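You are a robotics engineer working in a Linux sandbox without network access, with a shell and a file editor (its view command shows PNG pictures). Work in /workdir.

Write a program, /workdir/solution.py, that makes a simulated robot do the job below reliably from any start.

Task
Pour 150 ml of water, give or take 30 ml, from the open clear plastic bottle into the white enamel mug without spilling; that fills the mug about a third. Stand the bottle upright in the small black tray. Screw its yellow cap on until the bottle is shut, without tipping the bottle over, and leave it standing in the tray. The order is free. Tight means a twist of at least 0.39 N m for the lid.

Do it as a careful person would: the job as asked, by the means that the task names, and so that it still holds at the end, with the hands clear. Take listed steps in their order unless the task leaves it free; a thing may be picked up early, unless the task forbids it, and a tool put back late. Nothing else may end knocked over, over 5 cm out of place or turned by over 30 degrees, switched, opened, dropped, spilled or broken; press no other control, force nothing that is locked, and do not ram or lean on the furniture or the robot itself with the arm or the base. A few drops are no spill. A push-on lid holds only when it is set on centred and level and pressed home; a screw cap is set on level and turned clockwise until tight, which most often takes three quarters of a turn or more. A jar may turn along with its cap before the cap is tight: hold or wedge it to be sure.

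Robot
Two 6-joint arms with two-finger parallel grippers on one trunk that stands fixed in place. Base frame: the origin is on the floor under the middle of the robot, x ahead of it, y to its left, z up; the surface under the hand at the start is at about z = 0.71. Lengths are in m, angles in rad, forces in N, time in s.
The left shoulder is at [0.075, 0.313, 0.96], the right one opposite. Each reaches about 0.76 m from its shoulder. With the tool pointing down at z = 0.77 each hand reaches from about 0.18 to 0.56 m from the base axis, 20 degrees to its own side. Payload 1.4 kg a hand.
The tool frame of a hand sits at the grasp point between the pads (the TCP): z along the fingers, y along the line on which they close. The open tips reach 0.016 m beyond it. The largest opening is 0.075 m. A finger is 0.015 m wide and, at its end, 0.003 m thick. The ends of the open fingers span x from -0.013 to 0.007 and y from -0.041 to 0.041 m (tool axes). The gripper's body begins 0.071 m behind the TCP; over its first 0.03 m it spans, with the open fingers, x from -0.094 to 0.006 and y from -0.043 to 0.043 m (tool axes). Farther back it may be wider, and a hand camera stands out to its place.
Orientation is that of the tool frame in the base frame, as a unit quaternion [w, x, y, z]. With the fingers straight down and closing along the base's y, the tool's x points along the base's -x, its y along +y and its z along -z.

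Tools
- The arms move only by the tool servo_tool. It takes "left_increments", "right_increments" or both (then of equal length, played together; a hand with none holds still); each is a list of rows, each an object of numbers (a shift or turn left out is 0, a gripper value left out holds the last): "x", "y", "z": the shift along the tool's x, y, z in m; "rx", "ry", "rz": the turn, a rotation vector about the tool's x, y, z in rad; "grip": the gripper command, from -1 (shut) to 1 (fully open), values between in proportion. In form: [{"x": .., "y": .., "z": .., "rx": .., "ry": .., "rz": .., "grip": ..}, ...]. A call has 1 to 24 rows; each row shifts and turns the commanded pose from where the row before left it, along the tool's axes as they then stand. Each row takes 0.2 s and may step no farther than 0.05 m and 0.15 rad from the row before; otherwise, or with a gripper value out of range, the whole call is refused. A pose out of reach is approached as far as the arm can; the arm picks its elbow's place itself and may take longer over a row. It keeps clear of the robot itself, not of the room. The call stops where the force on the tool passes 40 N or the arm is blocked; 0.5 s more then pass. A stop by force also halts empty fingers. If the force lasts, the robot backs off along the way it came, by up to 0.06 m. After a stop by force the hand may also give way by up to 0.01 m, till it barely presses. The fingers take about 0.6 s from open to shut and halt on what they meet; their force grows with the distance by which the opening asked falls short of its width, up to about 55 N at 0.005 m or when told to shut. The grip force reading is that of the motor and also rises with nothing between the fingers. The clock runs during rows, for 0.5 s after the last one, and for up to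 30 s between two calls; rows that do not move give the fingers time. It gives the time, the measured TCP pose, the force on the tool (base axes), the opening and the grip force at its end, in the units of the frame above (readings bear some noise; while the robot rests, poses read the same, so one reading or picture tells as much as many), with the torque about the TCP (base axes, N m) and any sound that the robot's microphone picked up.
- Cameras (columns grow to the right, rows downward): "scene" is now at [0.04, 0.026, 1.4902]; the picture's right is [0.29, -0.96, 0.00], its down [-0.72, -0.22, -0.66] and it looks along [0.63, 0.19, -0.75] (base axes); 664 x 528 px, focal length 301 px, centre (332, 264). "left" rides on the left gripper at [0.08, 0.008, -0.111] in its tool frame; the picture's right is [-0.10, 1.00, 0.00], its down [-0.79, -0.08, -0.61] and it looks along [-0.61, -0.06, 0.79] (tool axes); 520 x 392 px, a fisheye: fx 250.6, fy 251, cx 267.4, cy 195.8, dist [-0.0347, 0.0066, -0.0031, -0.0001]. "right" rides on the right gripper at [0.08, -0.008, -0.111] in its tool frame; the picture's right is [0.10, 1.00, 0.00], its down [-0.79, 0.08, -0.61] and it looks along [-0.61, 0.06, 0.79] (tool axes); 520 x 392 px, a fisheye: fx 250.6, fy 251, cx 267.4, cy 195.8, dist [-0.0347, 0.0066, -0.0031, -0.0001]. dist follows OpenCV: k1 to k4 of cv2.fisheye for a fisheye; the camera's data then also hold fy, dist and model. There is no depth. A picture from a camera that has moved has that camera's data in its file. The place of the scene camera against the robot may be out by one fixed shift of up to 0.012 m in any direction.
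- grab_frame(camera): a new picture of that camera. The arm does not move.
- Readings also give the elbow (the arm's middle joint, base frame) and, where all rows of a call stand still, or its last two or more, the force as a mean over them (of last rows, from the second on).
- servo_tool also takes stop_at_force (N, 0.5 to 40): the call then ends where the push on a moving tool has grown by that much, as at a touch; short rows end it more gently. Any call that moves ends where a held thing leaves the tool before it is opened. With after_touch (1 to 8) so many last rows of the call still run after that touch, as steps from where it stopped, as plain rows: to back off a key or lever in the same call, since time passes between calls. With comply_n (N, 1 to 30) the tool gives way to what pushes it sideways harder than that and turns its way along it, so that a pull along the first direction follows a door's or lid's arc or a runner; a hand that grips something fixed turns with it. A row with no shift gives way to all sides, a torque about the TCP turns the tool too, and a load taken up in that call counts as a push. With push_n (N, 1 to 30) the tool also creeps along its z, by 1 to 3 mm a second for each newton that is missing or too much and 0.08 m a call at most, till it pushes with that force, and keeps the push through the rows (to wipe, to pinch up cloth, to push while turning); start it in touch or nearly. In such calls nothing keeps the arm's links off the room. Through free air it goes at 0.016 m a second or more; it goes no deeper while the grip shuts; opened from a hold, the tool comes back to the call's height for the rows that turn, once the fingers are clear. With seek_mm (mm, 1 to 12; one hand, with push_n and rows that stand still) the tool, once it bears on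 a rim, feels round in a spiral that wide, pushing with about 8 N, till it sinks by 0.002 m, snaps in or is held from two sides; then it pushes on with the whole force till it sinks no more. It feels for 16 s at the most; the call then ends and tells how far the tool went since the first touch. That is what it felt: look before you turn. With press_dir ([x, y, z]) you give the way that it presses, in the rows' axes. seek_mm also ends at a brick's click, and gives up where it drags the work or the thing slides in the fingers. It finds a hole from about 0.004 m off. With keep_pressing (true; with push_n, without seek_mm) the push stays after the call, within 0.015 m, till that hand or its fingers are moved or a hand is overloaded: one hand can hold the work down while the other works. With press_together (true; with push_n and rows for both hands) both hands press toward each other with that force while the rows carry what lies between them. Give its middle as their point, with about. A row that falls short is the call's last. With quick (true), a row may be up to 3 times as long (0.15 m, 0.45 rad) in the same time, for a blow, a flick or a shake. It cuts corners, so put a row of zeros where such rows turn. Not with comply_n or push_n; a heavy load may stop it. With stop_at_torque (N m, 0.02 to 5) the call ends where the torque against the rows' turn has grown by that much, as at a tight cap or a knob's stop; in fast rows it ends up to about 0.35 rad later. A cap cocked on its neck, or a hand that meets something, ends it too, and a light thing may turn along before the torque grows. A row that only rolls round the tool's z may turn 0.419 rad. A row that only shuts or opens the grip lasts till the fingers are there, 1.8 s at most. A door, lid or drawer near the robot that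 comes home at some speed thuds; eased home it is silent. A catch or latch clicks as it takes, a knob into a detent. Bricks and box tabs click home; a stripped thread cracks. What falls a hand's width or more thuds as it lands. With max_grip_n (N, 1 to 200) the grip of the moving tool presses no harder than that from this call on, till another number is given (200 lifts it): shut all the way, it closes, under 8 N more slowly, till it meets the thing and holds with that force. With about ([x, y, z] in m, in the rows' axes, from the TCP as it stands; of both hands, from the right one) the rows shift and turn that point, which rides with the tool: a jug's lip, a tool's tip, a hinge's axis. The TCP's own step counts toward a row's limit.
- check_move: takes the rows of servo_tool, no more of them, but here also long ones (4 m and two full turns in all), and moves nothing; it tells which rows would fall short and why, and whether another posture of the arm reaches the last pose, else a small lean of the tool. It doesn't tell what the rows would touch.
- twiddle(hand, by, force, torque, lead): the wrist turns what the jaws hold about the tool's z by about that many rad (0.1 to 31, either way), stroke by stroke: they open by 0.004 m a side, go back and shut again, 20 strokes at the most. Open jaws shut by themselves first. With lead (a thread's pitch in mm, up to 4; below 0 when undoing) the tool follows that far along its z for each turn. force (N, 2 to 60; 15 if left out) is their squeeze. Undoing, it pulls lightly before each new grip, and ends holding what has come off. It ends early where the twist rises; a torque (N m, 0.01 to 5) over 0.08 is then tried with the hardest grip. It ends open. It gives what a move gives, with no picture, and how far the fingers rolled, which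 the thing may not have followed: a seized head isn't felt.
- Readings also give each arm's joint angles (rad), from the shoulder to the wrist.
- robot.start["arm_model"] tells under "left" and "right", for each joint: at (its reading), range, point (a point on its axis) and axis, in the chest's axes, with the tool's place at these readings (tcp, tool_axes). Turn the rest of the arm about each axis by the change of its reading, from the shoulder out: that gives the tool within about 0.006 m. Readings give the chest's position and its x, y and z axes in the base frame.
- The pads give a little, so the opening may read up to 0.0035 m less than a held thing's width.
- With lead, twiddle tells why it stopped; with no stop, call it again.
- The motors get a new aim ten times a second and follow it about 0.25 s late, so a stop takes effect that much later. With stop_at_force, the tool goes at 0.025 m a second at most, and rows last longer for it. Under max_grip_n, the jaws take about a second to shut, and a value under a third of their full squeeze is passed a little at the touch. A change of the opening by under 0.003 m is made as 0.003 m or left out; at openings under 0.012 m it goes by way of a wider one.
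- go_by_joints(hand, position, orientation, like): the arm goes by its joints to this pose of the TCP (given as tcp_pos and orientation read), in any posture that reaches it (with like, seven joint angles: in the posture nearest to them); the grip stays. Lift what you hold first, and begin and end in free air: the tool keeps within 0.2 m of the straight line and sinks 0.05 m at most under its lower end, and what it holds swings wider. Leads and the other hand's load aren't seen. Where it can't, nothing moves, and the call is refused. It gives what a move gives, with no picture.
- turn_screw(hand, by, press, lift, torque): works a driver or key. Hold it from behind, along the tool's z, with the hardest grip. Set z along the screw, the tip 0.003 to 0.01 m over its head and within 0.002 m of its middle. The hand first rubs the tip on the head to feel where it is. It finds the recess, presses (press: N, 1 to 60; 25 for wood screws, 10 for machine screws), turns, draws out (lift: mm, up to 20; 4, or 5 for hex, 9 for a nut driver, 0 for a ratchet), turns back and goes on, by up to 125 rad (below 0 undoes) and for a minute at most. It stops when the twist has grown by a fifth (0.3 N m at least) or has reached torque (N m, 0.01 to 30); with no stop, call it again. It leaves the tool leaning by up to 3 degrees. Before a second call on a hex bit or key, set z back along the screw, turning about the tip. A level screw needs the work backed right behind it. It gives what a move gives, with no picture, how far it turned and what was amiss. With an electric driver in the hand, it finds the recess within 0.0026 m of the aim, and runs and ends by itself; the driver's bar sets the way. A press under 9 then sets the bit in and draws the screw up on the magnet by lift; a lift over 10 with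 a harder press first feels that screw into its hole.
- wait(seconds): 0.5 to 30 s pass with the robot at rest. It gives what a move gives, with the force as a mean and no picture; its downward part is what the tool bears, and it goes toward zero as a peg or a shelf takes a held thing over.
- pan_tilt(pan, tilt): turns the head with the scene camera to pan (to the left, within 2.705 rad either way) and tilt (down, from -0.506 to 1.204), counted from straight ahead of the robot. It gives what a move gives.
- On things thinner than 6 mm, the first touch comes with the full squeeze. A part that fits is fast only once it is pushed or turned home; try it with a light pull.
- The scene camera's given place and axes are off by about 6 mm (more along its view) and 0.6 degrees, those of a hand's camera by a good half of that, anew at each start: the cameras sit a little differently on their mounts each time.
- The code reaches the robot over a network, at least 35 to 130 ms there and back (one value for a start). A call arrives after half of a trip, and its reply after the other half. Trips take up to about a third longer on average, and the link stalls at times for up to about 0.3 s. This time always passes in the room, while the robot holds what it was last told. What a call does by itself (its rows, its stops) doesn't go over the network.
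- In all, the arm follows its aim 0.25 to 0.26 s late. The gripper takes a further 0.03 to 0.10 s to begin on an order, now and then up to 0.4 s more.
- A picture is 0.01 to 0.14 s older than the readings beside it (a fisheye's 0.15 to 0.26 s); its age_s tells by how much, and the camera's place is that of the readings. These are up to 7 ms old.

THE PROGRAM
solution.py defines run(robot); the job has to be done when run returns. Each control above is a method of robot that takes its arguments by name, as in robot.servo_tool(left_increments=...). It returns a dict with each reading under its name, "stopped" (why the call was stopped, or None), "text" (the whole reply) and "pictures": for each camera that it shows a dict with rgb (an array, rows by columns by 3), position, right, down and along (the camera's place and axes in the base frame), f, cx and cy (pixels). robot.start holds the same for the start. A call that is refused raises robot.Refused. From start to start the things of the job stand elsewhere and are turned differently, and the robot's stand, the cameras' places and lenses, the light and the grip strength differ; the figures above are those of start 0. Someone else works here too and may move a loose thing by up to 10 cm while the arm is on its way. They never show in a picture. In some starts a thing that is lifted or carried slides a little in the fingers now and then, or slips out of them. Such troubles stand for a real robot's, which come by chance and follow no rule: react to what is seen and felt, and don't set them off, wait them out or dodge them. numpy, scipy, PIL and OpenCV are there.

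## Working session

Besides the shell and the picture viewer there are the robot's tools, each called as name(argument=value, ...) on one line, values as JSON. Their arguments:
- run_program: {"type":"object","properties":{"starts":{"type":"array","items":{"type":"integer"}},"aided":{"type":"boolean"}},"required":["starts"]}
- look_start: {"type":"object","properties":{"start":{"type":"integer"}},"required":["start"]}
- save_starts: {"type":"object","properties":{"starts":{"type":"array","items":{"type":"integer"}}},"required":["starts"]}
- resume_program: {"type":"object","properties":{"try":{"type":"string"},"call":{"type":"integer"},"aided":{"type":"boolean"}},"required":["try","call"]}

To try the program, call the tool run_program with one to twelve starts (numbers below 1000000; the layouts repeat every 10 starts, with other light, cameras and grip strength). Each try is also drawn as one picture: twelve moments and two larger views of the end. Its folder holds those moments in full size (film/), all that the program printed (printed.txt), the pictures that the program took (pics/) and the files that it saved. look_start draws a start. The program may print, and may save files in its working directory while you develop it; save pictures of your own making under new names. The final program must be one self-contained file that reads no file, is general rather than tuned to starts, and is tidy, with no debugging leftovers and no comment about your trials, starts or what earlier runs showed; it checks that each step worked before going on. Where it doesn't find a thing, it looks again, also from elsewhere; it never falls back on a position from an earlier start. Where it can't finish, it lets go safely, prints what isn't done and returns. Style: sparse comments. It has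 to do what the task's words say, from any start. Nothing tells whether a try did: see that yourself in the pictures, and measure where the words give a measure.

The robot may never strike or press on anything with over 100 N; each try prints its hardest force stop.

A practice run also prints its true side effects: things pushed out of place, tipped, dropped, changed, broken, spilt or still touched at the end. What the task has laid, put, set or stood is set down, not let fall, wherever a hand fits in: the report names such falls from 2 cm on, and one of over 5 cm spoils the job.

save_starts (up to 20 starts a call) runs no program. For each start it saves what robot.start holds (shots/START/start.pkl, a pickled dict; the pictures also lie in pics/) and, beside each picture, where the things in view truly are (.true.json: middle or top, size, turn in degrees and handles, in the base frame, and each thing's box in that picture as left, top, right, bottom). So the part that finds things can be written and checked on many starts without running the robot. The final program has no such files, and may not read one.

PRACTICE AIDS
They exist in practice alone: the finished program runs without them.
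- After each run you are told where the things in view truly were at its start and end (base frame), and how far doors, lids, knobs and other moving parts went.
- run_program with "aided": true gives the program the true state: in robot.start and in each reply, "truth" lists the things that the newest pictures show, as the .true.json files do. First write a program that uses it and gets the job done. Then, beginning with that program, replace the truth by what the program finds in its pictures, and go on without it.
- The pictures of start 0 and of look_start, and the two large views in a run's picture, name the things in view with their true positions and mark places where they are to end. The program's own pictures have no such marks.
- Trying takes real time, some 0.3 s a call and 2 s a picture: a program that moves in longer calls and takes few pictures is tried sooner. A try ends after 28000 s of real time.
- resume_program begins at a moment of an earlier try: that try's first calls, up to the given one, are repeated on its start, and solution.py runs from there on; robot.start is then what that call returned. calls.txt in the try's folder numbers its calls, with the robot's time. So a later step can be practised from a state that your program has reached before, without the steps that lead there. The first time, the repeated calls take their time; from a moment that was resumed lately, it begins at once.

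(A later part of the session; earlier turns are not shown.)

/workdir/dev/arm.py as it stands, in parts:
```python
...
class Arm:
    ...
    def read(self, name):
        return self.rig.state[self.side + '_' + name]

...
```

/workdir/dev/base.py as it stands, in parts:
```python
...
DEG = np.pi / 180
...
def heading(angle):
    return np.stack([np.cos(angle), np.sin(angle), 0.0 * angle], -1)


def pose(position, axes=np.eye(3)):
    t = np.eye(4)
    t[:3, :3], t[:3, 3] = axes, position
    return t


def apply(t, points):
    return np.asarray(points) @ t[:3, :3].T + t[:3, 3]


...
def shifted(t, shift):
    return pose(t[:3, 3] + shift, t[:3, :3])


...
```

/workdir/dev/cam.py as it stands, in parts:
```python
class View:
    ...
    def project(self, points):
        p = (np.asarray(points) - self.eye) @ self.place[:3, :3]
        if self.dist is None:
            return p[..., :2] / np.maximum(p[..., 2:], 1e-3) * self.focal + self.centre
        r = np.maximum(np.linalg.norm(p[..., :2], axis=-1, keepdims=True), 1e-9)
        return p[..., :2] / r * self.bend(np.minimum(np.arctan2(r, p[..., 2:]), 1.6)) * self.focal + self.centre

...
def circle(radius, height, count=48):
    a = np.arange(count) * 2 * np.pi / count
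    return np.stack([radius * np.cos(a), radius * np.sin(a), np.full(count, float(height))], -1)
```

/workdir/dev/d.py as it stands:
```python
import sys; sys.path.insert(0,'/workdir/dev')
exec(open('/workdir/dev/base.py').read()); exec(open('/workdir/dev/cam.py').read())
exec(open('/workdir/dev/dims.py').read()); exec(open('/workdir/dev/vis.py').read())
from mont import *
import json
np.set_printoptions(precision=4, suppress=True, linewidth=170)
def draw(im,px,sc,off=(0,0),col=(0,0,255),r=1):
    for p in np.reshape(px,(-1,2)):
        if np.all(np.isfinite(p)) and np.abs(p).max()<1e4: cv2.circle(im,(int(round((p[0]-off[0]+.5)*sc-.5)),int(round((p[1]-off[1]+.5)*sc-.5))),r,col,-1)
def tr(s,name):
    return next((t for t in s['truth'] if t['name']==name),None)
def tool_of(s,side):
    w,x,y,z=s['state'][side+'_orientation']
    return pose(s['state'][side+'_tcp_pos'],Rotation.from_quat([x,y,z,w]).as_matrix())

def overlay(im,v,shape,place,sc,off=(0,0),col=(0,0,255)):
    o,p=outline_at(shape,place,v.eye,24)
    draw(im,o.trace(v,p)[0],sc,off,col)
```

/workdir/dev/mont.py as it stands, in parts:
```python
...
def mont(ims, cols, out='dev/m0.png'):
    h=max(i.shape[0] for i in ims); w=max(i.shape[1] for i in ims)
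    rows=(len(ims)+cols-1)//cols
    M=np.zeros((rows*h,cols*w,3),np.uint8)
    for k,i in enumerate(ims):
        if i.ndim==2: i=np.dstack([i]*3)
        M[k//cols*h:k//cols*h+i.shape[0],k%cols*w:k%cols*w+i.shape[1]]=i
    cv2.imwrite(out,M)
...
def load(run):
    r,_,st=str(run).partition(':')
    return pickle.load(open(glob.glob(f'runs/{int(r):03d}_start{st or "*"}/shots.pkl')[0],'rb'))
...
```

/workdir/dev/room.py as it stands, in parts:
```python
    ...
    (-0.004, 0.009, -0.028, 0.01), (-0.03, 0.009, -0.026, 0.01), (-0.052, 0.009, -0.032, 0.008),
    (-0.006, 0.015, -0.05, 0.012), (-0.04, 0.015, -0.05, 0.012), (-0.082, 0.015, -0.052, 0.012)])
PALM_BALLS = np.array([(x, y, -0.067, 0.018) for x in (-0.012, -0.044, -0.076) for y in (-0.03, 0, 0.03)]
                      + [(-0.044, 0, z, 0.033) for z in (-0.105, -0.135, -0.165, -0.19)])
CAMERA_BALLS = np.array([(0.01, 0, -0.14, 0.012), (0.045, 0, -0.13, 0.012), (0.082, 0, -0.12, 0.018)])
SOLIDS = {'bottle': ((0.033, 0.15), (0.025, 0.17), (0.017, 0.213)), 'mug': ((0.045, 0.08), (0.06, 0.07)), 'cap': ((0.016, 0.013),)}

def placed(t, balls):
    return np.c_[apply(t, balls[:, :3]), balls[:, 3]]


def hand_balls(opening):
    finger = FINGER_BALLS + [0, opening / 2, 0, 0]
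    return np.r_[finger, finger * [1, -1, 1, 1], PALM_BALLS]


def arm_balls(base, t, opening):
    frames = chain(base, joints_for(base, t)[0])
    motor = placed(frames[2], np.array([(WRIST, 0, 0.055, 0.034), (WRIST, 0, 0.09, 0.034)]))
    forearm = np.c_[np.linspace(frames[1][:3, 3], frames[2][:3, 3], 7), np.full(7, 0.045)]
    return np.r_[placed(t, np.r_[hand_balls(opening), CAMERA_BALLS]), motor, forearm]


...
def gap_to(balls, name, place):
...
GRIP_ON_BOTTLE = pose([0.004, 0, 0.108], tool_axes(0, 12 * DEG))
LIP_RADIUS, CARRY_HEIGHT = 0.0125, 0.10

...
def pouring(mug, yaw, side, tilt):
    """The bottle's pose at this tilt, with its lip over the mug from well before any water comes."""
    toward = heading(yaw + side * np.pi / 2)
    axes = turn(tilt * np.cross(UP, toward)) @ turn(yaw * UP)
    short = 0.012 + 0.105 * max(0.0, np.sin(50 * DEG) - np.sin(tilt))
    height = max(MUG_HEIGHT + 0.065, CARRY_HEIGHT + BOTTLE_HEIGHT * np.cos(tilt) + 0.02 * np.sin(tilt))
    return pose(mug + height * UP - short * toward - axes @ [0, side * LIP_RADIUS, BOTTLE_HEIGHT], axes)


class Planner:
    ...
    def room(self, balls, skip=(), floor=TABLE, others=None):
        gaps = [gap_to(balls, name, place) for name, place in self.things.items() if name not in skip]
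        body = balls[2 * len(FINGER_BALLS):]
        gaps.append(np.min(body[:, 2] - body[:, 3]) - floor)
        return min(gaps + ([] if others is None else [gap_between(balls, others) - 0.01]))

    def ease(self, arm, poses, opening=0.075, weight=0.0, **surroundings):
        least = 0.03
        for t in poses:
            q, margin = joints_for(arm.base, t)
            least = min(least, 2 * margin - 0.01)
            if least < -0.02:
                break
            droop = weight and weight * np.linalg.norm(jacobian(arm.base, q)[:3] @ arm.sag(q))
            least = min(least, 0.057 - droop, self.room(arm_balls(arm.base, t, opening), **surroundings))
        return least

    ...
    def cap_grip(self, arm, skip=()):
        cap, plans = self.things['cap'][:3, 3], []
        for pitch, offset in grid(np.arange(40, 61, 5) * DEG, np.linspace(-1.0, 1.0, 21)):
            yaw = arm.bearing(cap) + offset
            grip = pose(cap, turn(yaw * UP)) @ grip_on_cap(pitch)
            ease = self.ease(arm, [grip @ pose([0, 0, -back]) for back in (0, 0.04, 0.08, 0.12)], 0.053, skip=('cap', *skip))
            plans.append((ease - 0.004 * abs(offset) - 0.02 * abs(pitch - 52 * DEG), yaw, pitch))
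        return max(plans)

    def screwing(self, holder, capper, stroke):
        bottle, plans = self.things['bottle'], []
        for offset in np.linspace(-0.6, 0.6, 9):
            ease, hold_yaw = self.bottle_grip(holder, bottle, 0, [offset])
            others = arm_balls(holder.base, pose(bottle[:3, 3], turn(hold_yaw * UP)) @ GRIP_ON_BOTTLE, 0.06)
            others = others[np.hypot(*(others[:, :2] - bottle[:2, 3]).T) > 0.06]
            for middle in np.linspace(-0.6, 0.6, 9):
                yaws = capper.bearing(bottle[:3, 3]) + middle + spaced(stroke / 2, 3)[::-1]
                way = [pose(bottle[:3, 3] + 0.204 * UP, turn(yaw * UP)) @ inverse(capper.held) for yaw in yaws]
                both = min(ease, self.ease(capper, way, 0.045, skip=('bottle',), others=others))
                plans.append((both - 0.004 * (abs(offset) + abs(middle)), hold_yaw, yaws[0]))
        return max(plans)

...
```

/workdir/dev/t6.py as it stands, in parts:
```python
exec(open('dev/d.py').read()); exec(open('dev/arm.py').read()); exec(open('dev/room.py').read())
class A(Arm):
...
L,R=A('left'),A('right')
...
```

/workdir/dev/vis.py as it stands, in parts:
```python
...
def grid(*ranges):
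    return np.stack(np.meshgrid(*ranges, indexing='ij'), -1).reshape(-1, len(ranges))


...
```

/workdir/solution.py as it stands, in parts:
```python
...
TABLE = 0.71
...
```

```bash
cd /workdir; cat > dev/t8.py <<'EOF'
src=open('dev/t6.py').read().split("if __name__")[0]; exec(src)
S=load(4); ims=[]
SOLIDS['m0']=((.0446,.08),)
for i in (21,25,29,33,37,41,45):
    s=S[i]; T=shifted(tool_of(s,'right'),[0.0005,0.0072,0.001]); m=tr(s,'enamel mug')
    M=pose(np.array(m['centre'][:2]+[TABLE])-.0153*heading(m['yaw']*DEG))
    B=placed(T,hand_balls(.06)); g=[gap_to(b[None],'m0',M) for b in B]
    print(i,m['centre'],m['yaw'],np.argmin(g),round(min(g)*1000,1), B[np.argmin(g)])
S=load(5)
for i in (0,2,4,7,11,13):
    s=S[i]; v=View(s['pic']); T=tool_of(s,'right'); w=s['state']['right_gripper_width']
    c=v.project(apply(T,[-.03,0,-.06])); off=(max(int(c[0])-130,0),max(int(c[1])-100,0))
    im=bgr(s,2.4,(off[0],off[1],off[0]+260,off[1]+200))
    for b in arm_balls(R.base,T,w)[:36]:
        p=(v.project(b[:3])-off)*2.4; cv2.circle(im,(int(p[0]),int(p[1])),int(b[3]/np.linalg.norm(b[:3]-v.eye)*250*2.4),(0,0,255),1)
    ims.append(im)
mont(ims,3)
EOF
python3 dev/t8.py
```

```text
21 [0.624, -0.088, 0.75] -89.0 7 19.0 [ 0.6088 -0.1393  0.81    0.012 ]
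25 [0.624, -0.088, 0.75] -89.0 8 15.1 [ 0.6101 -0.1026  0.8171  0.012 ]
29 [0.624, -0.088, 0.75] -89.0 8 12.4 [ 0.6114 -0.1048  0.8144  0.012 ]
33 [0.625, -0.088, 0.75] -88.0 8 10.4 [ 0.6126 -0.1062  0.8124  0.012 ]
37 [0.625, -0.088, 0.75] -88.0 8 10.1 [ 0.6138 -0.108   0.8121  0.012 ]
41 [0.627, -0.089, 0.75] -86.0 8 9.6 [ 0.6161 -0.1093  0.8116  0.012 ]
45 [0.627, -0.09, 0.75] -85.0 8 9.0 [ 0.6168 -0.1111  0.811   0.012 ]
```

View /workdir/dev/m0.png

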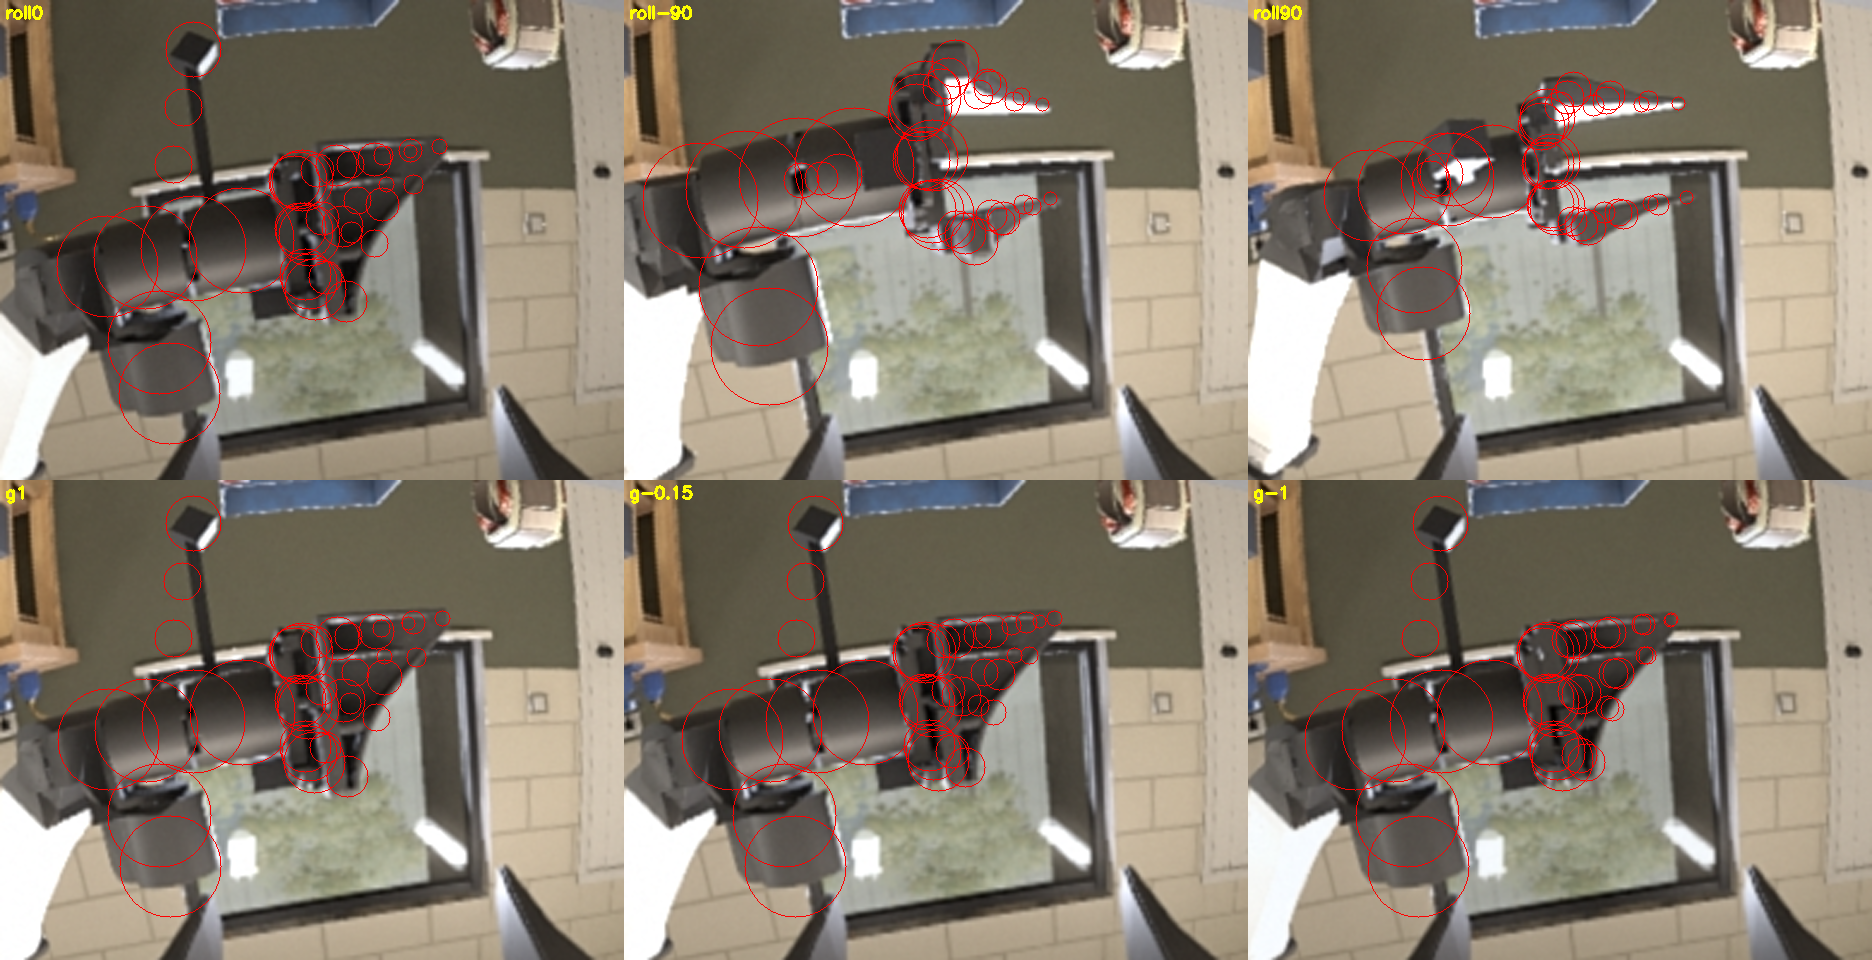

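```bash
cd /workdir; python3 - <<'EOF'
s=open('dev/room.py').read()
s=s.replace("(-0.006, 0.015, -0.05, 0.012), (-0.04, 0.015, -0.05, 0.012), (-0.082, 0.015, -0.052, 0.012)])","(-0.002, 0.02, -0.051, 0.01), (-0.03, 0.02, -0.051, 0.01), (-0.058, 0.02, -0.051, 0.01), (-0.087, 0.02, -0.051, 0.011)])")
s=s.replace("(0.06, 0.07))","(0.052, 0.07))").replace("(0.01, 0, -0.14, 0.012), (0.045, 0, -0.13, 0.012), (0.082, 0, -0.12, 0.018)","(0.01, 0, -0.125, 0.01), (0.045, 0, -0.122, 0.01), (0.083, 0, -0.119, 0.016)")
s=s.replace("least = min(least, 0.057 - droop,","least = min(least, 2.5 * (0.056 - droop),")
s=s.replace("for back in (0, 0.04, 0.08, 0.12)], 0.053,","for back in (0, 0.04, 0.08, 0.12)], CAP_OPENING,")
s=s.replace("LIP_RADIUS, CARRY_HEIGHT = 0.0125, 0.10","LIP_RADIUS, CARRY_HEIGHT, CAP_OPENING = 0.0125, 0.10, 0.045")
s=s.replace("grid(np.arange(40, 61, 5) * DEG, np.linspace(-1.0, 1.0, 21))","grid(np.arange(40, 59, 3) * DEG, np.linspace(-1.0, 1.0, 21))")
s=s.replace("MUG_HEIGHT + 0.065","MUG_HEIGHT + 0.07").replace("self.ease(capper, way, 0.045,","self.ease(capper, way, CAP_OPENING,")
open('dev/room.py','w').write(s)
EOF
python3 dev/t6.py; sed -n 1,12p runs/012_start0/calls.txt | cut -c1-200; grep -h TEXT runs/01[2-5]_start0/printed.txt | cut -c1-150| sort | uniq -c | sort -rn | head
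```

```text
L0 l: grip  28/ 29 pour  19/ 52 r: grip  -5/ 40 pour  20/-40 |l: tray  26/ 40 cap  22/-40/46  22/-40/46 |r: tray  28/-29 cap   3/-34/40   3/-34/40 scr 20/26/30 scr 26/-26/30 0.8s
L1 l: grip  28/ 29 pour -11/ 40 r: grip  -5/-40 pour   9/-46 |l: tray  26/ 40 cap  26/  0/46  27/  6/46 |r: tray  26/ 40 cap -56/  0/40 -56/  0/40 scr 25/34/30 scr 25/-26/39 0.5s
L2 l: grip  28/ 29 pour   8/ 46 r: grip  11/-40 pour  20/-34 |l: tray  26/ 40 cap  23/  0/49  24/  6/49 |r: tray  28/ 29 cap   0/ 29/52  18/ -6/55 scr 26/26/30 scr 25/0/64 0.8s
L3 l: grip  28/ 29 pour  19/ 52 r: grip  -7/-40 pour  19/-52 |l: tray  23/-34 cap  11/-29/43  11/-29/43 |r: tray  26/ 40 cap -56/  0/40 -56/  0/40 scr 25/26/30 scr 25/-26/30 0.6s
L4 l: grip   1/-40 pour -66/ 34 r: grip   3/ 40 pour  20/-46 |l: tray  27/ 34 cap -45/  0/40 -45/  0/40 |r: tray  27/ 34 cap  22/ -6/46  24/-11/46 scr 26/26/30 scr 26/-26/30 0.5s
L5 l: grip  28/ 29 pour -23/ 46 r: grip  -4/-40 pour  19/-52 |l: tray  27/ 34 cap -22/-17/40 -15/  0/43 |r: tray  26/-40 cap  13/  0/43  14/  0/43 scr 25/17/13 scr 25/-26/39 0.5s
L6 l: grip  27/ 34 pour  19/ 52 r: grip  14/-40 pour  20/-34 |l: tray  28/ 29 cap  -6/-40/43  -3/-23/46 |r: tray  26/ 40 cap -15/-34/52 -14/-52/43 scr 26/26/30 scr 26/-26/30 0.7s
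L7 l: grip  28/ 29 pour -11/ 40 r: grip -27/ 23 pour   9/-46 |l: tray  27/ 34 cap  18/-29/43  18/-29/43 |r: tray  26/ 40 cap -56/  0/40 -56/  0/40 scr 25/26/21 scr 25/-26/39 0.5s
L8 l: grip  28/ 29 pour -22/ 34 r: grip   8/-40 pour  19/-52 |l: tray  14/ 40 cap  20/  0/43  20/  0/43 |r: tray  27/ 34 cap -16/-11/40 -16/-11/40 scr -24/0/4 scr 25/-26/39 0.5s
L9 l: grip  28/ 29 pour -11/ 40 r: grip -25/ 34 pour   9/-46 |l: tray  27/ 34 cap  28/  0/46  28/  0/46 |r: tray  27/ 34 cap -56/  0/40 -56/  0/40 scr 25/34/30 scr 26/-26/30 0.6s
1 1.3 s go_by_joints
2 2.4 s go_by_joints
3 3.6 s pan_tilt
4 3.6 s grab_frame
5 6.8 s servo_tool
6 8.1 s servo_tool
7 9.1 s wait
8 9.1 s grab_frame
9 10.5 s servo_tool
10 11.6 s wait
11 11.6 s grab_frame
12 12.6 s servo_tool
      4    TEXT stopped in row 3 (left hand): the held thing left the tool; the commanded pose is now the measured one
```

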